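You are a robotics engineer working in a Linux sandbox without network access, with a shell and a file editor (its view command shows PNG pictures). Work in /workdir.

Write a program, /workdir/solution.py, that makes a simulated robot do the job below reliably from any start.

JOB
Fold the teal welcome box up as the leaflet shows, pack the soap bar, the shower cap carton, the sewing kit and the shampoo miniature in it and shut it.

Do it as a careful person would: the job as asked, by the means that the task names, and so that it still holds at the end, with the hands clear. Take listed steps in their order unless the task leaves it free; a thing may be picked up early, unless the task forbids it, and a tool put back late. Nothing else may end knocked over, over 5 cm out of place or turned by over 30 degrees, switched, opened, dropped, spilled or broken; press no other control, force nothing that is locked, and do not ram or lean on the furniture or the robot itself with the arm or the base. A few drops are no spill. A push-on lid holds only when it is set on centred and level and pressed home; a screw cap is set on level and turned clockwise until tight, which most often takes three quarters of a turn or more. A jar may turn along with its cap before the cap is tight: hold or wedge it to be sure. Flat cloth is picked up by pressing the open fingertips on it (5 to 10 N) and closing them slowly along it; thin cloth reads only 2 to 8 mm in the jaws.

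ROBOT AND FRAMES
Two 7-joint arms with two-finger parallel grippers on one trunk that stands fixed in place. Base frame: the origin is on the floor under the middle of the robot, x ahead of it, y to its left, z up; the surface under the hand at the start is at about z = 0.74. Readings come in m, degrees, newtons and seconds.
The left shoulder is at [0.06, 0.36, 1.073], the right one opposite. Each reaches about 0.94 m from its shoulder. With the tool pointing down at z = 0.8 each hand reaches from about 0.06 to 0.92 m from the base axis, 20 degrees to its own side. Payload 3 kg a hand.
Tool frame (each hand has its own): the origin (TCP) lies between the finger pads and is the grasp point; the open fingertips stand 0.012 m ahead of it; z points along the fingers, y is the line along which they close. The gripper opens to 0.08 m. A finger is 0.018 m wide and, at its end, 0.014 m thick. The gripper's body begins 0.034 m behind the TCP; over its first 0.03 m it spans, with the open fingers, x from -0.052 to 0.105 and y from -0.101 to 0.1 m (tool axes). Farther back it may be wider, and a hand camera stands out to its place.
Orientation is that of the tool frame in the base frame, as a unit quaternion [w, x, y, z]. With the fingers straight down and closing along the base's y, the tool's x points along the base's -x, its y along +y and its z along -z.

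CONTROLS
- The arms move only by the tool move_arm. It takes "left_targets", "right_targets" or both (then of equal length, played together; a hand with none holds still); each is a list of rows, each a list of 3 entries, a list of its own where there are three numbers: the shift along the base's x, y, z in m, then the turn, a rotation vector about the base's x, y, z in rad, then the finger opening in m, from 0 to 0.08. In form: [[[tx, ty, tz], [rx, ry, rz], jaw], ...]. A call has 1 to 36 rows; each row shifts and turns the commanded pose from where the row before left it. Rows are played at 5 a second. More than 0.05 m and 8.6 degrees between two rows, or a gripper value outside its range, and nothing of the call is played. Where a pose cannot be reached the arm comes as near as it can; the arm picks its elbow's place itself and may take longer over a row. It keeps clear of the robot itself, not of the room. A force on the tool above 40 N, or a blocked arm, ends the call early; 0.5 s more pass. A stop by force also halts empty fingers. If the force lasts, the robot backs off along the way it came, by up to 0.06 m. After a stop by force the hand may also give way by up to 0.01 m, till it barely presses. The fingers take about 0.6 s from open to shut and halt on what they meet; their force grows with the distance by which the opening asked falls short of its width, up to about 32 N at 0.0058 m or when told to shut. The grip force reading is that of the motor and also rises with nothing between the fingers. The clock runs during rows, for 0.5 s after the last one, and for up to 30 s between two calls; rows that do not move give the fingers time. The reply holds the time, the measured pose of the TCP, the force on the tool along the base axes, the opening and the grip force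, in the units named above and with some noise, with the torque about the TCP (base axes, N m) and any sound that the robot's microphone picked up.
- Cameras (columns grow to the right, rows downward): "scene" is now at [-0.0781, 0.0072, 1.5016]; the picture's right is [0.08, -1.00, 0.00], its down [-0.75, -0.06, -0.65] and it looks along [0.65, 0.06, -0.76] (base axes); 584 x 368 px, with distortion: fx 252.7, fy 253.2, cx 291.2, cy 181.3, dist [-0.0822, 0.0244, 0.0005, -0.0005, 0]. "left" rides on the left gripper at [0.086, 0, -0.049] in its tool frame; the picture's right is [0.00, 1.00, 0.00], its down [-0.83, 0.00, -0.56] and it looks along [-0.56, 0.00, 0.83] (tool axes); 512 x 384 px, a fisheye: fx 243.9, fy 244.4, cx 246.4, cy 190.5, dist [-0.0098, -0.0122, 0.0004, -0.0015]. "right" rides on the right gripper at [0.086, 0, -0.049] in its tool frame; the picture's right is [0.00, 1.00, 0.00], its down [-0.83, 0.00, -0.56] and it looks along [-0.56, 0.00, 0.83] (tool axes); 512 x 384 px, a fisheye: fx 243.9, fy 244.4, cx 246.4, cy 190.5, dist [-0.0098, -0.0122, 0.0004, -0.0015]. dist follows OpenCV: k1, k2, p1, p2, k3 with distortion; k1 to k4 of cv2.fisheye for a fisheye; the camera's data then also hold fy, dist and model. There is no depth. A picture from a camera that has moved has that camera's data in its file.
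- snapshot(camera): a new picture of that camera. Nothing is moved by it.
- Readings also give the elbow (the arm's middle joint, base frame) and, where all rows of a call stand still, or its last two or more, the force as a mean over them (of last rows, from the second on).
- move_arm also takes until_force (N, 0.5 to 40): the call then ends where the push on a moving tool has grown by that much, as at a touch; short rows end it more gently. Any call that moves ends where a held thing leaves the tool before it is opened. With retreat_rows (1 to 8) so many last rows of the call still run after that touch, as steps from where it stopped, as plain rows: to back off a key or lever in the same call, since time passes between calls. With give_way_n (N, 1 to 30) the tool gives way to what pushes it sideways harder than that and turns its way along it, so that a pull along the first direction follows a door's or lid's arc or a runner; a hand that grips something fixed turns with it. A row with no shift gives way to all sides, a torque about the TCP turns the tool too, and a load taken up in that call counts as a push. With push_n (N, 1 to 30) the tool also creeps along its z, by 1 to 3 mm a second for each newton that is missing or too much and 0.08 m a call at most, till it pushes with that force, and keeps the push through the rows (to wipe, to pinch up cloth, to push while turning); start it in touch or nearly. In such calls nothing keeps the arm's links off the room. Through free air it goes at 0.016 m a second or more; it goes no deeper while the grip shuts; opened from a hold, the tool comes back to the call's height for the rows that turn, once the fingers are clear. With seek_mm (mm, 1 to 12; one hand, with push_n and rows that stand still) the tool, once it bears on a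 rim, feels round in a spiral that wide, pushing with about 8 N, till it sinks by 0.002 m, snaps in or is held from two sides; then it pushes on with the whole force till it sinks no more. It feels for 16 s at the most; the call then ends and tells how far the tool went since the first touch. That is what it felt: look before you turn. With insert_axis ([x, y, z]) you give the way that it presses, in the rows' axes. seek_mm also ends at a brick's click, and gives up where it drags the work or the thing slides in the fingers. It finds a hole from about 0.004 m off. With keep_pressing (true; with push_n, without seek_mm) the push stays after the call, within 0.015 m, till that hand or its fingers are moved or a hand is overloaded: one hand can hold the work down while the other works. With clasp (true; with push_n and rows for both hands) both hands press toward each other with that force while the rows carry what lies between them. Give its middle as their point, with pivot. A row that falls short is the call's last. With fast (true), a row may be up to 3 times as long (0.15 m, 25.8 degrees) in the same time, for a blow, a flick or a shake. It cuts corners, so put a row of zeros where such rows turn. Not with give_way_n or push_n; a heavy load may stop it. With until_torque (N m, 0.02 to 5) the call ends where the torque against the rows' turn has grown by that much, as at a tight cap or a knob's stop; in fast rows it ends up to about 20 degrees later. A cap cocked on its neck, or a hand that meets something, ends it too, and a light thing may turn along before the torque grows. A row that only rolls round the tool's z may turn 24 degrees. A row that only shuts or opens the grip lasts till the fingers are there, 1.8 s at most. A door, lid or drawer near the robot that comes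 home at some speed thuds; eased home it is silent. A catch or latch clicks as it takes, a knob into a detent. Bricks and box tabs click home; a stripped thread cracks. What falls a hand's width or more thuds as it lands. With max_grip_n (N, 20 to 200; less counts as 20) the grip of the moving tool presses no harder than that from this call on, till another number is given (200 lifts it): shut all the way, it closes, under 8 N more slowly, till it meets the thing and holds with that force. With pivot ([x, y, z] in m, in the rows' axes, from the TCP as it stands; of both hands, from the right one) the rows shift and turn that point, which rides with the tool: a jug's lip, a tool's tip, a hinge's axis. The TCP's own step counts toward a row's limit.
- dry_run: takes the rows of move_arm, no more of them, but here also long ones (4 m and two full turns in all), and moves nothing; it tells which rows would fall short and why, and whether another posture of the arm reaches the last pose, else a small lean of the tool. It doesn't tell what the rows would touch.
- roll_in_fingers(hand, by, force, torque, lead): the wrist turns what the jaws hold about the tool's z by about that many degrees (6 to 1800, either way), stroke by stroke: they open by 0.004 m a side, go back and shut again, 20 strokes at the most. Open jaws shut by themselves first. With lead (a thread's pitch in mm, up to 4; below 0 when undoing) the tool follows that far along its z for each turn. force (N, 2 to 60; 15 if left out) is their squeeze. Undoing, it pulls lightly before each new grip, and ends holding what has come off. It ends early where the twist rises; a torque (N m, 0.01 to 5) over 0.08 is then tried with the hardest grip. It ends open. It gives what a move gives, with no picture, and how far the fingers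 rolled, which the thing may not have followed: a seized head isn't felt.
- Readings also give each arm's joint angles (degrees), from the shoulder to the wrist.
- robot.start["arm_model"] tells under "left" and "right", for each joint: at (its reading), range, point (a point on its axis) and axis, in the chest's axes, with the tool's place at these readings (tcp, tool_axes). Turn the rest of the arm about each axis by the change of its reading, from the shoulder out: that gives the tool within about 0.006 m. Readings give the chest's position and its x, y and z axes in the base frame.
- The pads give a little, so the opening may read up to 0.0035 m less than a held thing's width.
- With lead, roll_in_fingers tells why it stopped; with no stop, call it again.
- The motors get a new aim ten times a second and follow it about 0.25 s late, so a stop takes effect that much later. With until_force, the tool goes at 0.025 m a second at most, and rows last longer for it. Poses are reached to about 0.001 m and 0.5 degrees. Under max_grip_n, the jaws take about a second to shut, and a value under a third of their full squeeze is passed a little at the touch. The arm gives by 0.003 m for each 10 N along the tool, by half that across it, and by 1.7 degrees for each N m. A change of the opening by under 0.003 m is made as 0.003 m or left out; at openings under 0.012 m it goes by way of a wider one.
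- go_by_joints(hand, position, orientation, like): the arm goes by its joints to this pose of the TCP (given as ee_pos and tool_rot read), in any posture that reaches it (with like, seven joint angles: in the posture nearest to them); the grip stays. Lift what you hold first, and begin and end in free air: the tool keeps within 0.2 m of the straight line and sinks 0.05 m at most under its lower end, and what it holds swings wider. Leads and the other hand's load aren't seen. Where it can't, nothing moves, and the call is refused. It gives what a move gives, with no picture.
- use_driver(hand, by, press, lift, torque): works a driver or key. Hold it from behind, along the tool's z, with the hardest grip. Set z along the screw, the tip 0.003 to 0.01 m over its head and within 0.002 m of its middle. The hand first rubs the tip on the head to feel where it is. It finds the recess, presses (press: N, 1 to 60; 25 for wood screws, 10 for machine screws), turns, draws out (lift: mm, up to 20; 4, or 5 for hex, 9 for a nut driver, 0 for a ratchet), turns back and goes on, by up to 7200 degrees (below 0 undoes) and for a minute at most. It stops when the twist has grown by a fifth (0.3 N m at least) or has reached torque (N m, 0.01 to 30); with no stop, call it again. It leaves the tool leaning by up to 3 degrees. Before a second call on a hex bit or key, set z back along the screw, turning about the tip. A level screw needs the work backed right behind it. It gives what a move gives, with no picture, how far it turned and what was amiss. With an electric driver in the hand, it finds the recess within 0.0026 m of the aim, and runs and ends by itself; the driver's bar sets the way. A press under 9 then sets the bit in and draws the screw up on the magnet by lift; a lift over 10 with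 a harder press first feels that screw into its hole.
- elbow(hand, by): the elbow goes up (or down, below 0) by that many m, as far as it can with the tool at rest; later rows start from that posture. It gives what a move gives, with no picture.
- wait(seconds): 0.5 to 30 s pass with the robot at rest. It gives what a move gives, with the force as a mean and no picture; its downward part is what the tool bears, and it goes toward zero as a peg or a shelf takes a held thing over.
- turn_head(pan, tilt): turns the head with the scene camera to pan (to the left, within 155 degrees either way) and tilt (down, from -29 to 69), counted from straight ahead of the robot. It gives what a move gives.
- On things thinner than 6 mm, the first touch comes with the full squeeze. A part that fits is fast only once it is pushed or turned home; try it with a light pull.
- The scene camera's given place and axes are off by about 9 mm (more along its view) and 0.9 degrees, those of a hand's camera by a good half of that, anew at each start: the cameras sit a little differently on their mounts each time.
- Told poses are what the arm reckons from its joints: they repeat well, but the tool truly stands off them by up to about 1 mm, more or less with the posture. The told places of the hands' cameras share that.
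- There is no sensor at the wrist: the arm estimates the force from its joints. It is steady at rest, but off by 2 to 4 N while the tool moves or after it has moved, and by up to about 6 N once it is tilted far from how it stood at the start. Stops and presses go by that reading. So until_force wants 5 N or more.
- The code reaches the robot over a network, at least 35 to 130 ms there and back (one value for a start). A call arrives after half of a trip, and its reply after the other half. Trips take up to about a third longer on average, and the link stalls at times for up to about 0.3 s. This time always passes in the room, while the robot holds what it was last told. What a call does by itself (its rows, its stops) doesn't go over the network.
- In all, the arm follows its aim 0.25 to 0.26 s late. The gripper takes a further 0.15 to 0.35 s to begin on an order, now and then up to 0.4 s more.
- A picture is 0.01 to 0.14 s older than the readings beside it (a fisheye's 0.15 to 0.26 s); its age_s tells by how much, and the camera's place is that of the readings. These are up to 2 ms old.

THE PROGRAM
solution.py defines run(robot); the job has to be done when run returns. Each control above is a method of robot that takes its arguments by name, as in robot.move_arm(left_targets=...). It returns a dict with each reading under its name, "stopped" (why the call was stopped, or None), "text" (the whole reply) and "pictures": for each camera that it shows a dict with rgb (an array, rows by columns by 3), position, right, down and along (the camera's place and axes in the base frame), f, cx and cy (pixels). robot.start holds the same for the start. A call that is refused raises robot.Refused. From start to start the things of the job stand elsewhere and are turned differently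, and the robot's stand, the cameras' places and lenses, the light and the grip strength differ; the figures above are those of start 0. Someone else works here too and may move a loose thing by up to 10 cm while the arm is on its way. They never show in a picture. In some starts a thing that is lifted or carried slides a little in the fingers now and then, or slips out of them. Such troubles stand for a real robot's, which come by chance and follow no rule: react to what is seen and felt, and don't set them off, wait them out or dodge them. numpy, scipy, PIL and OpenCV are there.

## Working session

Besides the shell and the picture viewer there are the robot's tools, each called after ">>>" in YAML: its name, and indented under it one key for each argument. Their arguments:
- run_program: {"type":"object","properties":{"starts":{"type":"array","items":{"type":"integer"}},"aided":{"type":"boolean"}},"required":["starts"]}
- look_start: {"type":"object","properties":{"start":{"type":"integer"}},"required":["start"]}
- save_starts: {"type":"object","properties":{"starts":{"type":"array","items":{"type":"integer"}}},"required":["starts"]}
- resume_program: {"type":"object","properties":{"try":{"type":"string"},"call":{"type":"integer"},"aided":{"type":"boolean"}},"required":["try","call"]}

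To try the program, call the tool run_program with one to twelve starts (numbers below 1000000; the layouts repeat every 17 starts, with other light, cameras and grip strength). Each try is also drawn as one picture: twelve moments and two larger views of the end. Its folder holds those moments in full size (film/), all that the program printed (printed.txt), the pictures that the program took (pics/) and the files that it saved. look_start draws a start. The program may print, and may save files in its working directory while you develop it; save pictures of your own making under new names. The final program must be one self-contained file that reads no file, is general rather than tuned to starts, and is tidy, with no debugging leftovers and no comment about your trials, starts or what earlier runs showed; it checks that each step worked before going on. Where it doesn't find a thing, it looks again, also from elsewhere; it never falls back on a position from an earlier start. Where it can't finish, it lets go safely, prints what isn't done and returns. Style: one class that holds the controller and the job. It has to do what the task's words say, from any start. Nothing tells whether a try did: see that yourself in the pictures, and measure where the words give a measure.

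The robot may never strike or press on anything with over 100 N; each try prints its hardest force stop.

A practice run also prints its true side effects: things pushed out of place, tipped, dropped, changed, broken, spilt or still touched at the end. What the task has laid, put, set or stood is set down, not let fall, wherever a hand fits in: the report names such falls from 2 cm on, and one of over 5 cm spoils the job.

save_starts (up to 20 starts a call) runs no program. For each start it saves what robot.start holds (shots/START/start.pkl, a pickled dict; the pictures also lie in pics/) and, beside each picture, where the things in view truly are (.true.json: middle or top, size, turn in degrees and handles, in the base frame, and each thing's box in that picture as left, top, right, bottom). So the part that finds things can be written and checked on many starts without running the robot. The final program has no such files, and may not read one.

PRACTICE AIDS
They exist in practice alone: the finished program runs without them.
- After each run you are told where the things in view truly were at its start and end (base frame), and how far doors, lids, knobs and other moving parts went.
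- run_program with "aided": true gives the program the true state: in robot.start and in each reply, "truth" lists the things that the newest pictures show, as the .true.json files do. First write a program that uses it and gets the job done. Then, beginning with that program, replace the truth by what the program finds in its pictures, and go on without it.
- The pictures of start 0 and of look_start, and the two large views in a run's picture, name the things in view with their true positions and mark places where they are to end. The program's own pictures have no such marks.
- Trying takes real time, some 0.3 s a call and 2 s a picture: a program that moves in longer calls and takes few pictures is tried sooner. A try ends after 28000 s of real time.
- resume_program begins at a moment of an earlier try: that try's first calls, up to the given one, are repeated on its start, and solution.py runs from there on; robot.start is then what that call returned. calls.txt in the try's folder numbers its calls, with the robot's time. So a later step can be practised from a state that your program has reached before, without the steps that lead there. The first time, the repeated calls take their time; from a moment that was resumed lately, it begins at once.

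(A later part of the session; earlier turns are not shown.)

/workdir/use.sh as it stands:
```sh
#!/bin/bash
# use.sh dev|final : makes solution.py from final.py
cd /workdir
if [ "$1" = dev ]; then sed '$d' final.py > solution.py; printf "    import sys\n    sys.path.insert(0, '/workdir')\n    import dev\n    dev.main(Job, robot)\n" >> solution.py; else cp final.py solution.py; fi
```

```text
truly, at the start (base frame, m): teal welcome box middle [0.627, -0.144, 0.741], turned -86.0 degrees; soap bar middle [0.773, 0.148, 0.752], turned -116.0 degrees; teal welcome box inside top [0.628, -0.144, 0.743], turned -86.0 degrees; shower cap carton middle [0.727, 0.066, 0.752], turned -125.0 degrees; sewing kit middle [0.7, 0.189, 0.752], turned -123.0 degrees; shampoo miniature middle [0.654, 0.109, 0.752], turned -114.0 degrees; teal welcome box front wall middle [0.547, -0.15, 0.741], turned to -0.0 degrees (shut 90.0, open 0.0); teal welcome box wall top middle [0.523, -0.152, 0.741], turned to 0.0 degrees (shut 90.0, open 0.0); teal welcome box inner wall middle [0.5, -0.154, 0.741], turned to 0.0 degrees (shut 90.0, open 0.0); teal welcome box left front ear middle [0.537, -0.034, 0.741], turned to -0.0 degrees (shut 90.0, open 0.0); teal welcome box right front ear middle [0.554, -0.267, 0.741], turned to -0.0 degrees (shut 90.0, open 0.0); teal welcome box left side middle [0.618, -0.028, 0.741], turned to 0.0 degrees (shut 90.0, open 0.0); teal welcome box right side middle [0.636, -0.261, 0.741], turned to 0.0 degrees (shut 90.0, open 0.0); teal welcome box back wall middle [0.706, -0.138, 0.741], turned to -0.0 degrees (shut 90.0, open 0.0); teal welcome box left back ear middle [0.697, -0.022, 0.741], turned to 0.0 degrees (shut 90.0, open 0.0); teal welcome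 box right back ear middle [0.714, -0.255, 0.741], turned to 0.0 degrees (shut 90.0, open 0.0)
truly, at the end (base frame, m): teal welcome box middle [0.533, -0.183, 0.741], turned -161.0 degrees; teal welcome box inside top [0.534, -0.185, 0.743], turned -161.0 degrees; teal welcome box back wall middle [0.553, -0.24, 0.762], turned to 86.9 degrees (shut 90.0, open 0.0); teal welcome box right side middle [0.442, -0.214, 0.762], turned to 90.8 degrees (shut 90.0, open 0.0); teal welcome box lid middle [0.535, -0.19, 0.782], turned to 93.2 degrees (shut 90.0, open 0.0); teal welcome box wall top middle [0.515, -0.13, 0.783], turned to 89.0 degrees (shut 90.0, open 0.0); teal welcome box lid flap middle [0.517, -0.138, 0.766], turned to 84.5 degrees (shut 90.0, open 0.0); teal welcome box inner wall middle [0.516, -0.133, 0.763], turned to 91.6 degrees (shut 90.0, open 0.0); teal welcome box left lid wing middle [0.62, -0.158, 0.768], turned to 95.5 degrees (shut 90.0, open 0.0); teal welcome box front wall middle [0.514, -0.127, 0.762], turned to 89.3 degrees (shut 90.0, open 0.0)
truly, parts that move: teal welcome box front wall turns from 90 (shut) to 0 (open) degrees: -0 at the start, -0.1 to 91 on the way, 89.3 at the end; teal welcome box wall top turns from 90 (shut) to 0 (open) degrees: 0 at the start, -0.2 to 96.9 on the way, 89 at the end; teal welcome box inner wall turns from 90 (shut) to 0 (open) degrees: 0 at the start, -1.2 to 111 on the way, 91.6 at the end; teal welcome box left front ear turns from 90 (shut) to 0 (open) degrees: -0 at the start, -56.8 to 145.2 on the way, 89.5 at the end; teal welcome box right front ear turns from 90 (shut) to 0 (open) degrees: -0 at the start, -76.8 to 147.7 on the way, 89.5 at the end; teal welcome box left side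 turns from 90 (shut) to 0 (open) degrees: 0 at the start, 0 to 153.8 on the way, 90 at the end; teal welcome box right side turns from 90 (shut) to 0 (open) degrees: 0 at the start, 0 to 160 on the way, 90.8 at the end; teal welcome box back wall turns from 90 (shut) to 0 (open) degrees: -0 at the start, -0.4 to 90.6 on the way, 86.9 at the end

start 130: the program ran to its end; ended at 1428 s after 831 calls; force stops 0; side effects: none; picture: runs/088_start130/film.png
truly, at the start (base frame, m): teal welcome box middle [0.532, -0.109, 0.741], turned -110.0 degrees; soap bar middle [0.65, 0.173, 0.752], turned -166.0 degrees; teal welcome box inside top [0.534, -0.11, 0.743], turned -110.0 degrees; shower cap carton middle [0.557, 0.155, 0.752], turned -175.0 degrees; sewing kit middle [0.634, 0.255, 0.752], turned -173.0 degrees; shampoo miniature middle [0.543, 0.239, 0.752], turned -164.0 degrees; teal welcome box right back ear middle [0.567, -0.246, 0.741], turned to 0.0 degrees (shut 90.0, open 0.0); teal welcome box right side middle [0.492, -0.22, 0.741], turned to 0.0 degrees (shut 90.0, open 0.0); teal welcome box right lid wing middle [0.643, -0.263, 0.741], turned to 0.0 degrees (shut 90.0, open 0.0); teal welcome box back wall middle [0.607, -0.137, 0.741], turned to -0.0 degrees (shut 90.0, open 0.0); amenity tray middle [0.596, 0.206, 0.745], turned -170.0 degrees; teal welcome box lid middle [0.677, -0.162, 0.741], turned to -0.0 degrees (shut 90.0, open 0.0); teal welcome box right front ear middle [0.416, -0.192, 0.741], turned to -0.0 degrees (shut 90.0, open 0.0); teal welcome box lid flap middle [0.743, -0.186, 0.741], turned to -0.0 degrees (shut 90.0, open 0.0); teal welcome box front wall middle [0.457, -0.082, 0.741], turned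 to -0.0 degrees (shut 90.0, open 0.0); teal welcome box wall top middle [0.435, -0.074, 0.741], turned to 0.0 degrees (shut 90.0, open 0.0)
truly, at the end (base frame, m): teal welcome box middle [0.526, -0.189, 0.741], turned -162.0 degrees; teal welcome box inside top [0.526, -0.191, 0.743], turned -162.0 degrees; teal welcome box back wall middle [0.544, -0.246, 0.762], turned to 86.9 degrees (shut 90.0, open 0.0); teal welcome box right side middle [0.434, -0.218, 0.762], turned to 90.3 degrees (shut 90.0, open 0.0); teal welcome box lid middle [0.528, -0.196, 0.782], turned to 93.1 degrees (shut 90.0, open 0.0); amenity tray middle [0.596, 0.206, 0.745], turned -170.0 degrees; teal welcome box wall top middle [0.509, -0.136, 0.783], turned to 88.6 degrees (shut 90.0, open 0.0); teal welcome box lid flap middle [0.511, -0.143, 0.766], turned to 84.6 degrees (shut 90.0, open 0.0); teal welcome box inner wall middle [0.51, -0.139, 0.763], turned to 92.0 degrees (shut 90.0, open 0.0); teal welcome box left lid wing middle [0.615, -0.166, 0.768], turned to 90.2 degrees (shut 90.0, open 0.0); teal welcome box front wall middle [0.508, -0.132, 0.762], turned to 89.4 degrees (shut 90.0, open 0.0); teal welcome box left side middle [0.618, -0.16, 0.762], turned to 90.3 degrees (shut 90.0, open 0.0)
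truly, parts that move: teal welcome box right back ear turns from 90 (shut) to 0 (open) degrees: 0 at the start, -59.2 to 143.1 on the way, 89.3 at the end; teal welcome box right side turns from 90 (shut) to 0 (open) degrees: 0 at the start, 0 to 154.5 on the way, 90.3 at the end; teal welcome box right lid wing turns from 90 (shut) to 0 (open) degrees: 0 at the start, 0 to 164.3 on the way, 96.8 at the end; teal welcome box back wall turns from 90 (shut) to 0 (open) degrees: -0 at the start, -0.3 to 90.6 on the way, 86.9 at the end; teal welcome box lid turns from 90 (shut) to 0 (open) degrees: -0 at the start, -0 to 93.2 on the way, 93.1 at the end; teal welcome box right front ear turns from 90 (shut) to 0 (open) degrees: -0 at the start, -59.2 to 149.8 on the way, 89.5 at the end; teal welcome box lid flap turns from 90 (shut) to 0 (open) degrees: -0 at the start, -0 to 97.9 on the way, 84.6 at the end; teal welcome box front wall turns from 90 (shut) to 0 (open) degrees: -0 at the start, -0 to 91.2 on the way, 89.4 at the end

start 131: the program ran to its end; ended at 1574 s after 880 calls; force stops 1, the hardest at 40 N; side effects: none; picture: runs/088_start131/film.png
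truly, at the start (base frame, m): teal welcome box middle [0.598, -0.271, 0.742], turned -42.0 degrees; soap bar middle [0.651, 0.206, 0.752], turned -94.0 degrees; teal welcome box inside top [0.599, -0.27, 0.743], turned -42.0 degrees; shower cap carton middle [0.639, 0.112, 0.752], turned -103.0 degrees; sewing kit middle [0.568, 0.216, 0.752], turned -101.0 degrees; shampoo miniature middle [0.555, 0.125, 0.752], turned -92.0 degrees; teal welcome box left side middle [0.511, -0.192, 0.742], turned to 0.0 degrees (shut 90.0, open 0.0); teal welcome box back wall middle [0.651, -0.212, 0.741], turned to 0.0 degrees (shut 90.0, open 0.0); teal welcome box left back ear middle [0.565, -0.134, 0.741], turned to 0.0 degrees (shut 90.0, open 0.0); teal welcome box front wall middle [0.544, -0.33, 0.742], turned to -0.0 degrees (shut 90.0, open 0.0); teal welcome box left front ear middle [0.456, -0.252, 0.742], turned to -0.0 degrees (shut 90.0, open 0.0); teal welcome box wall top middle [0.528, -0.348, 0.742], turned to 0.0 degrees (shut 90.0, open 0.0); teal welcome box lid middle [0.702, -0.157, 0.742], turned to 0.0 degrees (shut 90.0, open 0.0); amenity tray middle [0.603, 0.165, 0.745], turned -98.0 degrees; teal welcome box inner wall middle [0.512, -0.365, 0.742], turned to 0.0 degrees (shut 90.0, open 0.0); teal welcome box left lid wing middle [0.624, -0.083, 0.742], turned to 0.0 degrees (shut 90.0, open 0.0)
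truly, at the end (base frame, m): teal welcome box middle [0.542, -0.19, 0.741], turned -160.0 degrees; teal welcome box inside top [0.543, -0.192, 0.743], turned -160.0 degrees; teal welcome box right lid wing middle [0.459, -0.224, 0.768], turned to 97.7 degrees (shut 90.0, open 0.0); teal welcome box back wall middle [0.562, -0.247, 0.762], turned to 86.9 degrees (shut 90.0, open 0.0); teal welcome box right side middle [0.451, -0.222, 0.762], turned to 90.4 degrees (shut 90.0, open 0.0); teal welcome box lid middle [0.545, -0.197, 0.782], turned to 93.1 degrees (shut 90.0, open 0.0); teal welcome box wall top middle [0.524, -0.137, 0.783], turned to 88.7 degrees (shut 90.0, open 0.0); teal welcome box lid flap middle [0.526, -0.145, 0.766], turned to 84.6 degrees (shut 90.0, open 0.0); teal welcome box inner wall middle [0.525, -0.14, 0.763], turned to 91.9 degrees (shut 90.0, open 0.0); teal welcome box front wall middle [0.522, -0.134, 0.762], turned to 89.3 degrees (shut 90.0, open 0.0); teal welcome box left lid wing middle [0.629, -0.164, 0.768], turned to 96.4 degrees (shut 90.0, open 0.0); amenity tray middle [0.603, 0.165, 0.745], turned -98.0 degrees
truly, parts that move: teal welcome box left side turns from 90 (shut) to 0 (open) degrees: 0 at the start, 0 to 160 on the way, 90.6 at the end; teal welcome box back wall turns from 90 (shut) to 0 (open) degrees: 0 at the start, -1.8 to 90.6 on the way, 86.9 at the end; teal welcome box left back ear turns from 90 (shut) to 0 (open) degrees: 0 at the start, -76.7 to 143.7 on the way, 89.3 at the end; teal welcome box front wall turns from 90 (shut) to 0 (open) degrees: -0 at the start, -0.9 to 90.9 on the way, 89.3 at the end; teal welcome box left front ear turns from 90 (shut) to 0 (open) degrees: -0 at the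 start, -76.8 to 147.5 on the way, 89.5 at the end; teal welcome box wall top turns from 90 (shut) to 0 (open) degrees: 0 at the start, -0.1 to 98.3 on the way, 88.7 at the end; teal welcome box lid turns from 90 (shut) to 0 (open) degrees: 0 at the start, 0 to 93.2 on the way, 93.1 at the end; teal welcome box inner wall turns from 90 (shut) to 0 (open) degrees: 0 at the start, 0 to 108.7 on the way, 91.9 at the end

start 132: the program ran to its end; ended at 1412 s after 845 calls; force stops 0; side effects: none; picture: runs/088_start132/film.png
truly, at the start (base frame, m): teal welcome box middle [0.552, -0.327, 0.741], turned -31.0 degrees; soap bar middle [0.668, 0.08, 0.752], turned -127.0 degrees; teal welcome box inside top [0.553, -0.325, 0.743], turned -31.0 degrees; shower cap carton middle [0.608, 0.008, 0.752], turned -136.0 degrees; sewing kit middle [0.604, 0.134, 0.752], turned -134.0 degrees; shampoo miniature middle [0.544, 0.064, 0.752], turned -125.0 degrees; amenity tray middle [0.606, 0.071, 0.745], turned -131.0 degrees; teal welcome box left side middle [0.452, -0.267, 0.741], turned to 0.0 degrees (shut 90.0, open 0.0); teal welcome box left front ear middle [0.41, -0.337, 0.741], turned to -0.0 degrees (shut 90.0, open 0.0); teal welcome box left back ear middle [0.492, -0.199, 0.741], turned to 0.0 degrees (shut 90.0, open 0.0); teal welcome box front wall middle [0.512, -0.395, 0.741], turned to -0.0 degrees (shut 90.0, open 0.0); teal welcome box back wall middle [0.593, -0.258, 0.741], turned to -0.0 degrees (shut 90.0, open 0.0); teal welcome box wall top middle [0.5, -0.416, 0.741], turned to 0.0 degrees (shut 90.0, open 0.0); teal welcome box left lid wing middle [0.54, -0.137, 0.741], turned to 0.0 degrees (shut 90.0,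 open 0.0); teal welcome box inner wall middle [0.488, -0.436, 0.741], turned to 0.0 degrees (shut 90.0, open 0.0); teal welcome box lid middle [0.631, -0.194, 0.741], turned to -0.0 degrees (shut 90.0, open 0.0)
truly, at the end (base frame, m): teal welcome box middle [0.507, -0.193, 0.741], turned -160.0 degrees; teal welcome box inside top [0.507, -0.194, 0.743], turned -160.0 degrees; teal welcome box back wall middle [0.527, -0.249, 0.762], turned to 86.9 degrees (shut 90.0, open 0.0); teal welcome box right side middle [0.416, -0.226, 0.762], turned to 90.5 degrees (shut 90.0, open 0.0); teal welcome box lid middle [0.509, -0.199, 0.782], turned to 93.1 degrees (shut 90.0, open 0.0); teal welcome box wall top middle [0.487, -0.14, 0.783], turned to 88.5 degrees (shut 90.0, open 0.0); teal welcome box lid flap middle [0.49, -0.147, 0.766], turned to 84.6 degrees (shut 90.0, open 0.0); teal welcome box inner wall middle [0.488, -0.143, 0.763], turned to 92.1 degrees (shut 90.0, open 0.0); teal welcome box front wall middle [0.486, -0.137, 0.762], turned to 89.4 degrees (shut 90.0, open 0.0); teal welcome box left side middle [0.597, -0.159, 0.762], turned to 90.1 degrees (shut 90.0, open 0.0)
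truly, parts that move: teal welcome box left side turns from 90 (shut) to 0 (open) degrees: 0 at the start, 0 to 154.6 on the way, 90.1 at the end; teal welcome box left front ear turns from 90 (shut) to 0 (open) degrees: -0 at the start, -59.5 to 145.1 on the way, 89.5 at the end; teal welcome box left back ear turns from 90 (shut) to 0 (open) degrees: 0 at the start, -59.4 to 142.4 on the way, 89.3 at the end; teal welcome box front wall turns from 90 (shut) to 0 (open) degrees: -0 at the start, -0 to 91.1 on the way, 89.4 at the end; teal welcome box back wall turns from 90 (shut) to 0 (open) degrees: -0 at the start, -0.5 to 90.6 on the way, 86.9 at the end; teal welcome box wall top turns from 90 (shut) to 0 (open) degrees: 0 at the start, -0.2 to 98.3 on the way, 88.5 at the end; teal welcome box left lid wing turns from 90 (shut) to 0 (open) degrees: 0 at the start, 0 to 160.8 on the way, 94.7 at the end; teal welcome box inner wall turns from 90 (shut) to 0 (open) degrees: 0 at the start, 0 to 109.6 on the way, 92.1 at the end

start 133: the program ran to its end; ended at 1680 s after 980 calls; force stops 2, the hardest at 40 N; side effects: none; picture: runs/088_start133/film.png
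truly, at the start (base frame, m): teal welcome box middle [0.523, -0.306, 0.741], turned -146.0 degrees; soap bar middle [0.597, 0.156, 0.752], turned -26.0 degrees; teal welcome box inside top [0.524, -0.307, 0.743], turned -146.0 degrees; shower cap carton middle [0.678, 0.109, 0.752], turned -35.0 degrees; sewing kit middle [0.555, 0.083, 0.752], turned -33.0 degrees; shampoo miniature middle [0.635, 0.036, 0.752], turned -24.0 degrees; amenity tray middle [0.616, 0.096, 0.745], turned -30.0 degrees; teal welcome box front wall middle [0.478, -0.24, 0.741], turned to -0.0 degrees (shut 90.0, open 0.0); teal welcome box wall top middle [0.465, -0.22, 0.741], turned to 0.0 degrees (shut 90.0, open 0.0); teal welcome box inner wall middle [0.452, -0.201, 0.741], turned to 0.0 degrees (shut 90.0, open 0.0); teal welcome box right front ear middle [0.381, -0.305, 0.741], turned to -0.0 degrees (shut 90.0, open 0.0); teal welcome box right side middle [0.427, -0.372, 0.741], turned to 0.0 degrees (shut 90.0, open 0.0); teal welcome box left front ear middle [0.574, -0.173, 0.741], turned to -0.0 degrees (shut 90.0, open 0.0); teal welcome box left side middle [0.62, -0.24, 0.741], turned to 0.0 degrees (shut 90.0, open 0.0); teal welcome box back wall middle [0.568, -0.372, 0.741], turned to -0.0 degrees (shut 90.0, open 0.0); teal welcome box right back ear middle [0.471, -0.437, 0.741], turned to 0.0 degrees (shut 90.0, open 0.0)
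truly, at the end (base frame, m): teal welcome box middle [0.54, -0.19, 0.741], turned -159.0 degrees; teal welcome box inside top [0.54, -0.191, 0.743], turned -159.0 degrees; teal welcome box back wall middle [0.561, -0.246, 0.762], turned to 86.9 degrees (shut 90.0, open 0.0); teal welcome box right side middle [0.45, -0.223, 0.762], turned to 90.7 degrees (shut 90.0, open 0.0); teal welcome box lid middle [0.542, -0.196, 0.782], turned to 93.2 degrees (shut 90.0, open 0.0); teal welcome box wall top middle [0.52, -0.137, 0.783], turned to 89.4 degrees (shut 90.0, open 0.0); teal welcome box lid flap middle [0.523, -0.144, 0.766], turned to 84.5 degrees (shut 90.0, open 0.0); teal welcome box inner wall middle [0.521, -0.14, 0.762], turned to 91.3 degrees (shut 90.0, open 0.0); teal welcome box front wall middle [0.519, -0.134, 0.762], turned to 89.4 degrees (shut 90.0, open 0.0); teal welcome box left lid wing middle [0.626, -0.162, 0.768], turned to 95.3 degrees (shut 90.0, open 0.0)
truly, parts that move: teal welcome box front wall turns from 90 (shut) to 0 (open) degrees: -0 at the start, -1.2 to 91.2 on the way, 89.4 at the end; teal welcome box wall top turns from 90 (shut) to 0 (open) degrees: 0 at the start, -0.2 to 98.4 on the way, 89.4 at the end; teal welcome box inner wall turns from 90 (shut) to 0 (open) degrees: 0 at the start, 0 to 109.5 on the way, 91.3 at the end; teal welcome box right front ear turns from 90 (shut) to 0 (open) degrees: -0 at the start, -77.1 to 146.8 on the way, 89.5 at the end; teal welcome box right side turns from 90 (shut) to 0 (open) degrees: 0 at the start, 0 to 160.1 on the way, 90.7 at the end; teal welcome box left front ear turns from 90 (shut) to 0 (open) degrees: -0 at the start, -46.9 to 144.8 on the way, 89.5 at the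 end; teal welcome box left side turns from 90 (shut) to 0 (open) degrees: 0 at the start, 0 to 151 on the way, 90.2 at the end; teal welcome box back wall turns from 90 (shut) to 0 (open) degrees: -0 at the start, -0.4 to 90.6 on the way, 86.9 at the end

start 134: the program ran to its end; ended at 1725 s after 1019 calls; force stops 2, the hardest at 40 N; side effects: none; picture: runs/088_start134/film.png
truly, at the start (base frame, m): teal welcome box middle [0.485, -0.092, 0.741], turned -88.0 degrees; soap bar middle [0.447, 0.3, 0.752], turned -28.0 degrees; teal welcome box inside top [0.486, -0.091, 0.743], turned -88.0 degrees; shower cap carton middle [0.528, 0.252, 0.752], turned -37.0 degrees; sewing kit middle [0.404, 0.228, 0.752], turned -35.0 degrees; shampoo miniature middle [0.482, 0.18, 0.752], turned -26.0 degrees; amenity tray middle [0.465, 0.24, 0.745], turned -32.0 degrees; teal welcome box front wall middle [0.405, -0.094, 0.741], turned to -0.0 degrees (shut 90.0, open 0.0); teal welcome box back wall middle [0.564, -0.089, 0.741], turned to -0.0 degrees (shut 90.0, open 0.0); teal welcome box wall top middle [0.381, -0.095, 0.741], turned to 0.0 degrees (shut 90.0, open 0.0); teal welcome box left side middle [0.481, 0.026, 0.741], turned to 0.0 degrees (shut 90.0, open 0.0); teal welcome box inner wall middle [0.358, -0.095, 0.741], turned to 0.0 degrees (shut 90.0, open 0.0); teal welcome box left front ear middle [0.4, 0.023, 0.741], turned to -0.0 degrees (shut 90.0, open 0.0); teal welcome box right side middle [0.488, -0.209, 0.741], turned to 0.0 degrees (shut 90.0, open 0.0); teal welcome box left back ear middle [0.56, 0.028, 0.741], turned to 0.0 degrees (shut 90.0, open 0.0); teal welcome box right front ear middle [0.407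, -0.211, 0.741], turned to -0.0 degrees (shut 90.0, open 0.0)
truly, at the end (base frame, m): teal welcome box middle [0.542, -0.192, 0.741], turned -160.0 degrees; teal welcome box inside top [0.542, -0.194, 0.743], turned -160.0 degrees; teal welcome box back wall middle [0.562, -0.249, 0.762], turned to 86.9 degrees (shut 90.0, open 0.0); teal welcome box right side middle [0.451, -0.225, 0.762], turned to 90.7 degrees (shut 90.0, open 0.0); amenity tray middle [0.465, 0.24, 0.745], turned -32.0 degrees; teal welcome box lid middle [0.544, -0.199, 0.782], turned to 93.1 degrees (shut 90.0, open 0.0); teal welcome box wall top middle [0.522, -0.14, 0.783], turned to 87.9 degrees (shut 90.0, open 0.0); teal welcome box lid flap middle [0.525, -0.147, 0.766], turned to 84.6 degrees (shut 90.0, open 0.0); plant bay light switch middle [0.86, -0.605, 1.084], turned to 18.0 degrees (shut 0.0, open 18.0); teal welcome box inner wall middle [0.523, -0.143, 0.763], turned to 92.7 degrees (shut 90.0, open 0.0); teal welcome box front wall middle [0.521, -0.137, 0.762], turned to 89.3 degrees (shut 90.0, open 0.0); teal welcome box left lid wing middle [0.628, -0.166, 0.768], turned to 96.4 degrees (shut 90.0, open 0.0)
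truly, parts that move: teal welcome box front wall turns from 90 (shut) to 0 (open) degrees: -0 at the start, -0 to 90.7 on the way, 89.3 at the end; teal welcome box back wall turns from 90 (shut) to 0 (open) degrees: -0 at the start, -0.4 to 90.6 on the way, 86.9 at the end; teal welcome box wall top turns from 90 (shut) to 0 (open) degrees: 0 at the start, -0.2 to 98.3 on the way, 87.9 at the end; teal welcome box left side turns from 90 (shut) to 0 (open) degrees: 0 at the start, 0 to 153.3 on the way, 89.5 at the end; teal welcome box inner wall turns from 90 (shut) to 0 (open) degrees: 0 at the start, -1.2 to 109.9 on the way, 92.7 at the end; teal welcome box left front ear turns from 90 (shut) to 0 (open) degrees: -0 at the start, -54.9 to 144.7 on the way, 89.5 at the end; teal welcome box right side turns from 90 (shut) to 0 (open) degrees: 0 at the start, 0 to 159.7 on the way, 90.7 at the end; teal welcome box left back ear turns from 90 (shut) to 0 (open) degrees: 0 at the start, -54.9 to 140.9 on the way, 89.2 at the end

start 135: the program ran to its end; ended at 1618 s after 919 calls; force stops 1, the hardest at 40 N; side effects: none; picture: runs/088_start135/film.png
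truly, at the start (base frame, m): teal welcome box middle [0.417, -0.292, 0.741], turned -151.0 degrees; soap bar middle [0.509, 0.055, 0.752], turned 101.0 degrees; teal welcome box inside top [0.418, -0.294, 0.743], turned -151.0 degrees; shower cap carton middle [0.496, 0.148, 0.752], turned 92.0 degrees; sewing kit middle [0.592, 0.066, 0.752], turned 94.0 degrees; shampoo miniature middle [0.581, 0.157, 0.752], turned 103.0 degrees; teal welcome box left side middle [0.519, -0.235, 0.741], turned to 0.0 degrees (shut 90.0, open 0.0); teal welcome box left back ear middle [0.558, -0.304, 0.741], turned to 0.0 degrees (shut 90.0, open 0.0); teal welcome box left front ear middle [0.48, -0.164, 0.741], turned to -0.0 degrees (shut 90.0, open 0.0); teal welcome box back wall middle [0.456, -0.362, 0.741], turned to -0.0 degrees (shut 90.0, open 0.0); teal welcome box left lid wing middle [0.587, -0.377, 0.741], turned to 0.0 degrees (shut 90.0, open 0.0); teal welcome box front wall middle [0.378, -0.222, 0.741], turned to -0.0 degrees (shut 90.0, open 0.0); teal welcome box wall top middle [0.367, -0.202, 0.741], turned to 0.0 degrees (shut 90.0, open 0.0); teal welcome box lid middle [0.492, -0.427, 0.741], turned to -0.0 degrees (shut 90.0, open 0.0); amenity tray middle [0.545, 0.106, 0.745], turned 97.0 degrees; teal welcome box inner wall middle [0.355, -0.181, 0.741], turned to 0.0 degrees (shut 90.0, open 0.0)
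truly, at the end (base frame, m): teal welcome box middle [0.501, -0.178, 0.741], turned -160.0 degrees; teal welcome box inside top [0.502, -0.18, 0.743], turned -160.0 degrees; teal welcome box back wall middle [0.522, -0.235, 0.762], turned to 86.9 degrees (shut 90.0, open 0.0); teal welcome box right side middle [0.411, -0.212, 0.762], turned to 90.8 degrees (shut 90.0, open 0.0); teal welcome box lid middle [0.504, -0.185, 0.782], turned to 93.0 degrees (shut 90.0, open 0.0); teal welcome box wall top middle [0.482, -0.126, 0.783], turned to 87.9 degrees (shut 90.0, open 0.0); teal welcome box lid flap middle [0.485, -0.133, 0.766], turned to 84.6 degrees (shut 90.0, open 0.0); teal welcome box left lid wing middle [0.588, -0.151, 0.768], turned to 96.3 degrees (shut 90.0, open 0.0); teal welcome box inner wall middle [0.483, -0.129, 0.763], turned to 92.7 degrees (shut 90.0, open 0.0); teal welcome box front wall middle [0.481, -0.123, 0.762], turned to 89.4 degrees (shut 90.0, open 0.0); teal welcome box left side middle [0.591, -0.145, 0.762], turned to 91.1 degrees (shut 90.0, open 0.0); plant bay light switch middle [0.81, -0.755, 1.084], turned to 18.0 degrees (shut 0.0, open 18.0)
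truly, parts that move: teal welcome box left side turns from 90 (shut) to 0 (open) degrees: 0 at the start, 0 to 153.7 on the way, 91.1 at the end; teal welcome box left back ear turns from 90 (shut) to 0 (open) degrees: 0 at the start, -56.4 to 144.8 on the way, 89.4 at the end; teal welcome box left front ear turns from 90 (shut) to 0 (open) degrees: -0 at the start, -56.4 to 150.1 on the way, 89.5 at the end; teal welcome box back wall turns from 90 (shut) to 0 (open) degrees: -0 at the start, -0 to 90.6 on the way, 86.9 at the end; teal welcome box left lid wing turns from 90 (shut) to 0 (open) degrees: 0 at the start, 0 to 162.8 on the way, 96.3 at the end; teal welcome box front wall turns from 90 (shut) to 0 (open) degrees: -0 at the start, -0 to 90.7 on the way, 89.4 at the end; teal welcome box wall top turns from 90 (shut) to 0 (open) degrees: 0 at the start, -0.1 to 98.7 on the way, 87.9 at the end; teal welcome box lid turns from 90 (shut) to 0 (open) degrees: -0 at the start, -0 to 93.1 on the way, 93 at the end

start 136: the program ran to its end; ended at 1579 s after 877 calls; force stops 1, the hardest at 40 N; side effects: none; picture: runs/088_start136/film.png
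truly, at the start (base frame, m): teal welcome box middle [0.593, -0.138, 0.741], turned 149.0 degrees; soap bar middle [0.491, 0.291, 0.752], turned 42.0 degrees; teal welcome box inside top [0.592, -0.14, 0.743], turned 149.0 degrees; shower cap carton middle [0.565, 0.35, 0.752], turned 33.0 degrees; sewing kit middle [0.543, 0.226, 0.752], turned 35.0 degrees; shampoo miniature middle [0.616, 0.282, 0.752], turned 44.0 degrees; amenity tray middle [0.554, 0.287, 0.745], turned 38.0 degrees; teal welcome box right side middle [0.492, -0.078, 0.741], turned to 0.0 degrees (shut 90.0, open 0.0); teal welcome box back wall middle [0.552, -0.207, 0.741], turned to -0.0 degrees (shut 90.0, open 0.0); teal welcome box right back ear middle [0.452, -0.146, 0.741], turned to 0.0 degrees (shut 90.0, open 0.0); teal welcome box front wall middle [0.634, -0.07, 0.741], turned to -0.0 degrees (shut 90.0, open 0.0); teal welcome box right front ear middle [0.535, -0.008, 0.741], turned to -0.0 degrees (shut 90.0, open 0.0); teal welcome box wall top middle [0.646, -0.05, 0.741], turned to 0.0 degrees (shut 90.0, open 0.0); teal welcome box lid middle [0.513, -0.271, 0.741], turned to -0.0 degrees (shut 90.0, open 0.0); teal welcome box right lid wing middle [0.42, -0.217, 0.741], turned to 0.0 degrees (shut 90.0, open 0.0); teal welcome box inner wall middle [0.658, -0.03, 0.741], turned to 0.0 degrees (shut 90.0, open 0.0)
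truly, at the end (base frame, m): teal welcome box middle [0.522, -0.203, 0.741], turned -161.0 degrees; teal welcome box inside top [0.522, -0.204, 0.743], turned -161.0 degrees; amenity tray middle [0.554, 0.287, 0.745], turned 38.0 degrees; teal welcome box back wall middle [0.541, -0.259, 0.762], turned to 86.9 degrees (shut 90.0, open 0.0); teal welcome box right side middle [0.431, -0.235, 0.762], turned to 90.6 degrees (shut 90.0, open 0.0); teal welcome box lid middle [0.524, -0.209, 0.782], turned to 93.2 degrees (shut 90.0, open 0.0); teal welcome box wall top middle [0.503, -0.15, 0.783], turned to 90.5 degrees (shut 90.0, open 0.0); teal welcome box lid flap middle [0.506, -0.157, 0.766], turned to 84.5 degrees (shut 90.0, open 0.0); teal welcome box inner wall middle [0.504, -0.153, 0.762], turned to 90.1 degrees (shut 90.0, open 0.0); teal welcome box left lid wing middle [0.608, -0.177, 0.768], turned to 95.7 degrees (shut 90.0, open 0.0); teal welcome box front wall middle [0.502, -0.147, 0.762], turned to 89.3 degrees (shut 90.0, open 0.0); teal welcome box left side middle [0.613, -0.171, 0.762], turned to 89.4 degrees (shut 90.0, open 0.0)
truly, parts that move: teal welcome box right side turns from 90 (shut) to 0 (open) degrees: 0 at the start, 0 to 154.6 on the way, 90.6 at the end; teal welcome box back wall turns from 90 (shut) to 0 (open) degrees: -0 at the start, -0 to 90.6 on the way, 86.9 at the end; teal welcome box right back ear turns from 90 (shut) to 0 (open) degrees: 0 at the start, -59.6 to 145.6 on the way, 89.3 at the end; teal welcome box front wall turns from 90 (shut) to 0 (open) degrees: -0 at the start, -0 to 91.2 on the way, 89.3 at the end; teal welcome box right front ear turns from 90 (shut) to 0 (open) degrees: -0 at the start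, -59.6 to 147.4 on the way, 89.5 at the end; teal welcome box wall top turns from 90 (shut) to 0 (open) degrees: 0 at the start, -0.2 to 98.7 on the way, 90.5 at the end; teal welcome box lid turns from 90 (shut) to 0 (open) degrees: -0 at the start, -0 to 93.3 on the way, 93.2 at the end; teal welcome box right lid wing turns from 90 (shut) to 0 (open) degrees: 0 at the start, 0 to 163.9 on the way, 96.8 at the end

start 141: the program ran to its end; ended at 1548 s after 897 calls; force stops 0; side effects: none; picture: runs/088_start141/film.png
truly, at the start (base frame, m): teal welcome box middle [0.605, -0.351, 0.741], turned -9.0 degrees; soap bar middle [0.594, 0.169, 0.752], turned -49.0 degrees; teal welcome box inside top [0.605, -0.35, 0.743], turned -9.0 degrees; shower cap carton middle [0.651, 0.094, 0.752], turned -58.0 degrees; sewing kit middle [0.527, 0.118, 0.752], turned -56.0 degrees; shampoo miniature middle [0.582, 0.044, 0.752], turned -47.0 degrees; teal welcome box front wall middle [0.592, -0.43, 0.741], turned to -0.0 degrees (shut 90.0, open 0.0); teal welcome box left front ear middle [0.476, -0.413, 0.741], turned to -0.0 degrees (shut 90.0, open 0.0); teal welcome box wall top middle [0.588, -0.453, 0.741], turned to 0.0 degrees (shut 90.0, open 0.0); teal welcome box left side middle [0.489, -0.332, 0.741], turned to 0.0 degrees (shut 90.0, open 0.0); teal welcome box inner wall middle [0.584, -0.477, 0.741], turned to 0.0 degrees (shut 90.0, open 0.0); teal welcome box back wall middle [0.618, -0.272, 0.741], turned to -0.0 degrees (shut 90.0, open 0.0); amenity tray middle [0.589, 0.106, 0.745], turned -53.0 degrees; teal welcome box left back ear middle [0.503, -0.254, 0.741], turned to 0.0 degrees (shut 90.0, open 0.0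); teal welcome box right front ear middle [0.707, -0.45, 0.741], turned to -0.0 degrees (shut 90.0, open 0.0); teal welcome box right side middle [0.721, -0.37, 0.741], turned to 0.0 degrees (shut 90.0, open 0.0)
truly, at the end (base frame, m): teal welcome box middle [0.537, -0.197, 0.741], turned -162.0 degrees; teal welcome box inside top [0.538, -0.198, 0.743], turned -162.0 degrees; teal welcome box right lid wing middle [0.453, -0.229, 0.768], turned to 96.3 degrees (shut 90.0, open 0.0); teal welcome box back wall middle [0.556, -0.254, 0.762], turned to 86.9 degrees (shut 90.0, open 0.0); teal welcome box right side middle [0.446, -0.226, 0.762], turned to 90.5 degrees (shut 90.0, open 0.0); teal welcome box lid middle [0.54, -0.204, 0.782], turned to 93.1 degrees (shut 90.0, open 0.0); teal welcome box wall top middle [0.52, -0.144, 0.783], turned to 87.8 degrees (shut 90.0, open 0.0); teal welcome box lid flap middle [0.523, -0.151, 0.766], turned to 84.6 degrees (shut 90.0, open 0.0); teal welcome box inner wall middle [0.521, -0.147, 0.763], turned to 92.8 degrees (shut 90.0, open 0.0); teal welcome box left lid wing middle [0.625, -0.174, 0.768], turned to 96.2 degrees (shut 90.0, open 0.0); teal welcome box front wall middle [0.519, -0.14, 0.762], turned to 89.3 degrees (shut 90.0, open 0.0); teal welcome box left side middle [0.629, -0.167, 0.762], turned to 90.5 degrees (shut 90.0, open 0.0)
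truly, parts that move: teal welcome box front wall turns from 90 (shut) to 0 (open) degrees: -0 at the start, -0 to 90.8 on the way, 89.3 at the end; teal welcome box left front ear turns from 90 (shut) to 0 (open) degrees: -0 at the start, -59.1 to 146 on the way, 89.5 at the end; teal welcome box wall top turns from 90 (shut) to 0 (open) degrees: 0 at the start, -0.2 to 98.6 on the way, 87.8 at the end; teal welcome box left side turns from 90 (shut) to 0 (open) degrees: 0 at the start, 0 to 154.5 on the way, 90.5 at the end; teal welcome box inner wall turns from 90 (shut) to 0 (open) degrees: 0 at the start, -1.6 to 109.1 on the way, 92.8 at the end; teal welcome box back wall turns from 90 (shut) to 0 (open) degrees: -0 at the start, -0 to 90.6 on the way, 86.9 at the end; teal welcome box left back ear turns from 90 (shut) to 0 (open) degrees: 0 at the start, -59 to 143.7 on the way, 89.3 at the end; teal welcome box right front ear turns from 90 (shut) to 0 (open) degrees: -0 at the start, -55.1 to 147.4 on the way, 89.5 at the end
```

```bash
cd /workdir; ./use.sh final; cat summ.sh; ./summ.sh 088 2>&1 | cut -c1-170 | head -120; for d in runs/088*; do echo -n "$d: "; tail -2 $d/log.txt | tr '\n' ' '; grep -o "FLAP=[0-9]*/[0-9?]*" $d/log.txt | tr '\n' ' '; grep -c "lock_.pin" $d/log.txt; done
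```

```text
#!/bin/bash
# summ.sh 084 : troubles, stops and postures in a batch
for d in runs/$1_start*; do echo "== ${d##*_} $(tail -1 $d/log.txt)"; grep -E "^The |Trouble|Not done|Error|posture|refused| NO |NONE|<<<|   ! " $d/log.txt | grep -vE "held thing left|heard: click|folded, packed|slipped off the pad" | sed -E 's/the force on the tool passed its limit at //; s/\(the readings.*//; s/  +/ /g' | cut -c1-150; done
== start120 end #1020 1743.0 real 1975
== start124 end #888 1608.0 real 1839
 posture #134 ['raise_sides', 'set_panel', 'fold_panel'] right [ 7. 25. 10. 116. -7. 40. 92.] room 5 [ 8. 25. 9. 116. -6. 40. 91.]
== start126 end #1154 1929.0 real 2099
 ! #78 stopped in row 9 (right hand): 40 N 
The right side: the right hand was stopped.
 ! #93 stopped in row 6 (right hand): 40 N 
The right side: the right hand was stopped.
 posture #157 ['raise_sides', 'set_panel', 'fold_panel'] right [ 8. 26. 10. 115. -7. 40. 92.] room -3 [ 9. 26. 9. 115. -6. 40. 92.]
 ! #432 left hand out of reach, approached as far as the arm can: row 1 (row 1: the arm can't take that pose
The soap bar: it is not where it was.
The soap bar: it was missed or lost, or the hand was stopped.
The soap bar: it is not where it was.
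#768 L38 soap ba NONE truth [ 509. -242. 770.]
The soap bar: it is not where it was.
#780 L43 soap ba NONE truth [ 509. -242. 770.]
The shampoo miniature: it is not where it was.
The shampoo miniature: the fingers found no room beside it.
The shampoo miniature: the fingers found no room beside it.
#1114 L86 l 2 ok 455 6/0 548,-203,202 [-0.9 -0.8 1. ] lfe=76/90 WT=90/82 IW=90/97 BW=87/86 LID=101/87 FLAP=58/90 <<<
== start129 end #897 1524.0 real 1774
 ! #76 stopped in row 9 (right hand): 40 N 
The right side: the right hand was stopped.
 ! #454 left hand out of reach, approached as far as the arm can: row 1 (row 1: the arm can't take that pose
#871 L50 l 2 ok 382 6/0 532,-182,199 [-0.6 0.7 -0.3] lfe=77/90 WT=90/79 IW=90/100 BW=85/86 LID=103/89 FLAP=57/89 <<<
== start130 end #831 1427.6 real 1619
#299 L14 l 2 ok 564 3/0 529,-194,200 [-1.3 -0.5 -0.6] WT=9/3 IW=0/8 <<<
#332 L15 l 2 ok 568 4/0 530,-195,200 [-1.8 -0.5 -0.3] FW=31/30 WT=12/5 IW=0/10 <<<
#806 L48 l 2 ok 458 2/0 525,-188,197 [-1. 0.3 -0.3] lfe=77/90 WT=90/79 IW=90/100 BW=85/86 LID=102/88 FLAP=59/90 <<<
== start131 end #880 1573.8 real 1779
 ! #80 stopped in row 9 (right hand): 40 N 
The left side: the right hand was stopped.
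The shampoo miniature: it was missed or lost, or the hand was stopped.
#855 L51 l 2 ok 446 3/0 541,-189,-161 [-1.3 0.1 -0.9] WT=90/80 IW=90/99 BW=86/86 LID=101/89 FLAP=60/89 <<<
== start132 end #845 1411.5 real 1652
 posture #207 ['fold_ears', 'fold_ear'] right [ -5. -10. 13. 170. 12. 12. -13.] room 4 [ -6. -10. 14. 170. 12. 12. -14.]
#296 L14 l 2 ok 594 4/0 510,-213,200 [-0.2 -1.2 0.3] WT=11/5 IW=0/7 <<<
#329 L15 l 2 ok 573 5/0 510,-215,200 [-0.7 -2.2 0.2] FW=31/30 WT=13/7 IW=0/9 <<<
#820 L49 l 2 ok 450 2/0 505,-194,200 [-1.4 -1.6 0.1] lfe=77/90 WT=90/79 IW=90/99 BW=87/86 LID=101/88 FLAP=59/90 <<<
== start133 end #980 1680.4 real 1883
 ! #49 stopped in row 3 (right hand): 40 N 
The right side: the right hand was stopped.
 ! #94 stopped in row 9 (right hand): 40 N 
The right side: the right hand was stopped.
#681 L28 soap ba NONE truth [597. 156. 752.]
The soap bar: it was missed or lost, or the hand was stopped.
#702 L31 soap ba NONE truth [595. 157. 752.]
The soap bar: it was missed or lost, or the hand was stopped.
#721 L34 soap ba NONE truth [593. 158. 752.]
#954 L60 l 2 ok 380 5/0 539,-190,201 [-0.7 -0.5 0.3] WT=90/80 IW=90/99 BW=85/86 LID=100/88 FLAP=60/90 <<<
== start134 end #1019 1725.2 real 1918
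 ! #93 stopped in row 6 (right hand): 40 N 
The right side: the right hand was stopped.
#994 L56 l 2 ok 453 11/0 541,-192,200 [-0. 0.4 -0. ] WT=90/79 IW=90/100 BW=84/86 LID=94/88 FLAP=60/90 <<<
== start135 end #919 1618.1 real 1800
 refused #24 go_by_joints it found no way there; nothing moved
 ! #188 stopped in row 9 (left hand): 40 N 
The right side: the left hand was stopped.
 posture #254 ['fold_ears', 'fold_ear'] right [ 0. -11. 13. 171. 10. 11. -7.] room 3 [ -1. -11. 15. 171. 11. 11. -8.]
#600 L24 r 2 ok 570 18/0 505,-186,199 [ 3.3 -0.5 -0.5] FW=80/89 WT=90/80 IW=90/99 rw=97/96 <<<
The shower cap carton: it is not where it was.
#894 L54 l 2 ok 446 6/0 501,-177,200 [-0.5 0.4 0.4] WT=90/80 IW=90/99 BW=86/86 LID=99/88 FLAP=61/90 <<<
== start136 end #877 1578.7 real 1763
 posture #225 ['fold_ears', 'fold_ear'] right [ -4. -8. 12. 169. 10. 12. -11.] room 5 [ -5. -8. 13. 169. 10. 12. -11.]
 ! #496 stopped in row 2 (right hand): 40 N 
The right lid wing: the right hand was stopped.
#722 L44 shampoo NONE truth [616. 282. 752.]
== start141 end #897 1547.7 real 1741
 posture #132 ['raise_sides', 'set_panel', 'fold_panel'] right [ 7. 26. 10. 116. -7. 40. 92.] room 5 [ 8. 25. 9. 116. -6. 40. 91.]
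#542 L20 r 2 ok 535 11/0 537,-208,198 [ 3.3 0.2 -0.9] WT=90/80 rw=13/14 <<<
#569 L21 r 2 ok 557 14/0 542,-207,198 [ 3.6 -0. -0.7] WT=90/80 rw=97/98 <<<
The soap bar: it was missed or lost, or the hand was stopped.
runs/088_start120: The box is folded, packed and shut. end #1020 1743.0 real 1975 FLAP=2/0 FLAP=1/0 FLAP=2/0 FLAP=1/0 FLAP=2/2 FLAP=16/15 FLAP=51/54 FLAP=64/89 11
runs/088_start124: The box is folded, packed and shut. end #888 1608.0 real 1839 FLAP=12/12 FLAP=52/54 FLAP=64/90 10
runs/088_start126: The box is folded, packed and shut. end #1154 1929.0 real 2099 FLAP=1/1 FLAP=3/3 FLAP=16/16 FLAP=56/56 FLAP=58/90 13
runs/088_start129: The box is folded, packed and shut. end #897 1524.0 real 1774 FLAP=15/14 FLAP=50/53 FLAP=57/89 13
runs/088_start130: The box is folded, packed and shut. end #831 1427.6 real 1619 FLAP=15/13 FLAP=54/55 FLAP=59/90 11
runs/088_start131: The box is folded, packed and shut. end #880 1573.8 real 1779 FLAP=12/13 FLAP=55/56 FLAP=60/89 12
runs/088_start132: The box is folded, packed and shut. end #845 1411.5 real 1652 FLAP=7/6 FLAP=19/19 FLAP=56/54 FLAP=59/90 10
runs/088_start133: The box is folded, packed and shut. end #980 1680.4 real 1883 FLAP=7/6 FLAP=54/54 FLAP=60/90 13
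runs/088_start134: The box is folded, packed and shut. end #1019 1725.2 real 1918 FLAP=2/0 FLAP=2/0 FLAP=4/2 FLAP=15/14 FLAP=51/54 FLAP=60/90 11
runs/088_start135: The box is folded, packed and shut. end #919 1618.1 real 1800 FLAP=14/13 FLAP=51/55 FLAP=61/90 10
runs/088_start136: The box is folded, packed and shut. end #877 1578.7 real 1763 FLAP=12/13 FLAP=55/56 FLAP=64/89 7
runs/088_start141: The box is folded, packed and shut. end #897 1547.7 real 1741 FLAP=9/8 FLAP=51/54 FLAP=63/90 10
```

```bash
cd /workdir; for d in runs/088_start124; do echo $d; sed -n '/== roll_front/,/== raise_lid_rim/p' $d/log.txt | cut -c1-140; done
```

```text
runs/088_start124
== roll_front #269
The front wall: the edge slipped off the pad.
#309 L14 l 2 ok 568 3/0 538,-209,200 [ 0.4 -0.3  0.1] WT=3/3  
#352 L15 l 2 ok 564 3/0 539,-209,200 [ 0.6 -0.5  0.2] WT=12/9  
#386 L16 l 2 ok 551 4/0 539,-210,200 [ 0.2 -1.5 -0.4] FW=31/30 WT=15/12  
#398 Traise.fol:866 L [   0.5 -159.3   40.8] F[1 0 2] w13.2 g0 | IW=7
#400 Traise.fol:867 L [  0.3 -48.7  58.9] F[ 0 -3  4] w12.4 g0 | RS=87 lfe=90 rfe=90 FW=91 WT=42 IW=17 BW=2
#402 Traise.fol:868 L [ -0.3 -41.1  46.5] F[ 0 -2  8] w12.8 g0 | RS=88 WT=73 BW=-0
#404 Tstrad.pin:889 L [  0.3 -51.3  46.7] F[1 3 3] w43.0 g1 | lfe=89 rfe=89 FW=81 WT=82 IW=14
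#406 Tstrad.pin:889 L [  0.2 -50.5  40.5] F[ 1 -2  4] w46.2 g1 | FW=83 WT=84
#408 Tstrad.pin:889 L [  0.6 -46.3  34.3] F[ 2 -1  4] w39.6 g1 | FW=85 WT=92
#410 Tstrad.pin:889 L [  0.3 -45.2  28. ] F[1 1 6] w36.6 g0 | RS=90 FW=87 WT=98 IW=18
#417 Tstrad.pin:889 L [ -0.3 -45.3  21.9] F[1 0 7] w33.6 g1 | IW=32
#419 Tstrad.pin:889 L [ -0.1 -45.5  15.8] F[0 1 7] w34.0 g3 | IW=41
   ! #420 stopped in row 4 (left hand): the held thing left the tool; the commanded pose is now the measured o
#422 Tlock_.pin:910 L [  0.2 -45.    9. ] F[ 1 -1  2] w30.4 g3 | IW=50
   ! #423 stopped in row 5 (left hand): the held thing left the tool; the commanded pose is now the measured o
#425 Tlock_.pin:910 L [ -0.4 -46.3   5.5] F[1 1 3] w27.8 g3 | IW=54
   ! #426 stopped in row 4 (left hand): the held thing left the tool; the commanded pose is now the measured o
#428 Tlock_.pin:910 L [ -0.  -48.2   4.1] F[ 1 -2 -1] w22.8 g5 | WT=86 IW=75
   ! #429 stopped in row 4 (left hand): the held thing left the tool; the commanded pose is now the measured o
#431 Tlock_.pin:910 L [  0.1 -50.3   4.6] F[ 1 -2 -1] w20.6 g3 | WT=80 IW=84
#433 Tlock_.pin:910 L [ -0.1 -52.5   5.2] F[0 1 1] w17.0 g4 | WT=77 IW=92
   ! #434 stopped in row 4 (left hand): the held thing left the tool; the commanded pose is now the measured o
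#436 Tlock_.pin:910 L [  0.1 -54.5   4.8] F[2 2 0] w11.6 g2 | FW=90 WT=71 IW=106
#438 Tlock_.pin:910 L [ -0.3 -55.8   4.2] F[ 0  0 -1] w9.2 g24 | IW=109
#440 Tlock_.gri:916 L [ -0.2 -56.1   5.2] F[0 1 0] w17.2 g0 | IW=108
#443 Tlock_.gri:918 L [ -0.4 -55.8  12.6] F[1 1 1] w9.2 g20 | 
#445 Tlock_.pin:921 L [ -0.9 -55.1  12.8] F[ 2 -3 12] w9.2 g20 | 
#447 Tlock_.pin:921 L [ -0.6 -53.8  12.2] F[ 2 -1 11] w9.6 g21 | WT=76 IW=104
   ! #448 heard: click, click
#449 Tlock_.pin:921 L [ -0.9 -53.4  11.9] F[ 2 -1 13] w10.6 g23 | WT=80 IW=101
#452 Tlock_.gri:923 L [  0.1 -56.4  11.1] F[0 1 0] w80.0 g0 | IW=99
== raise_lid_rim #452
```

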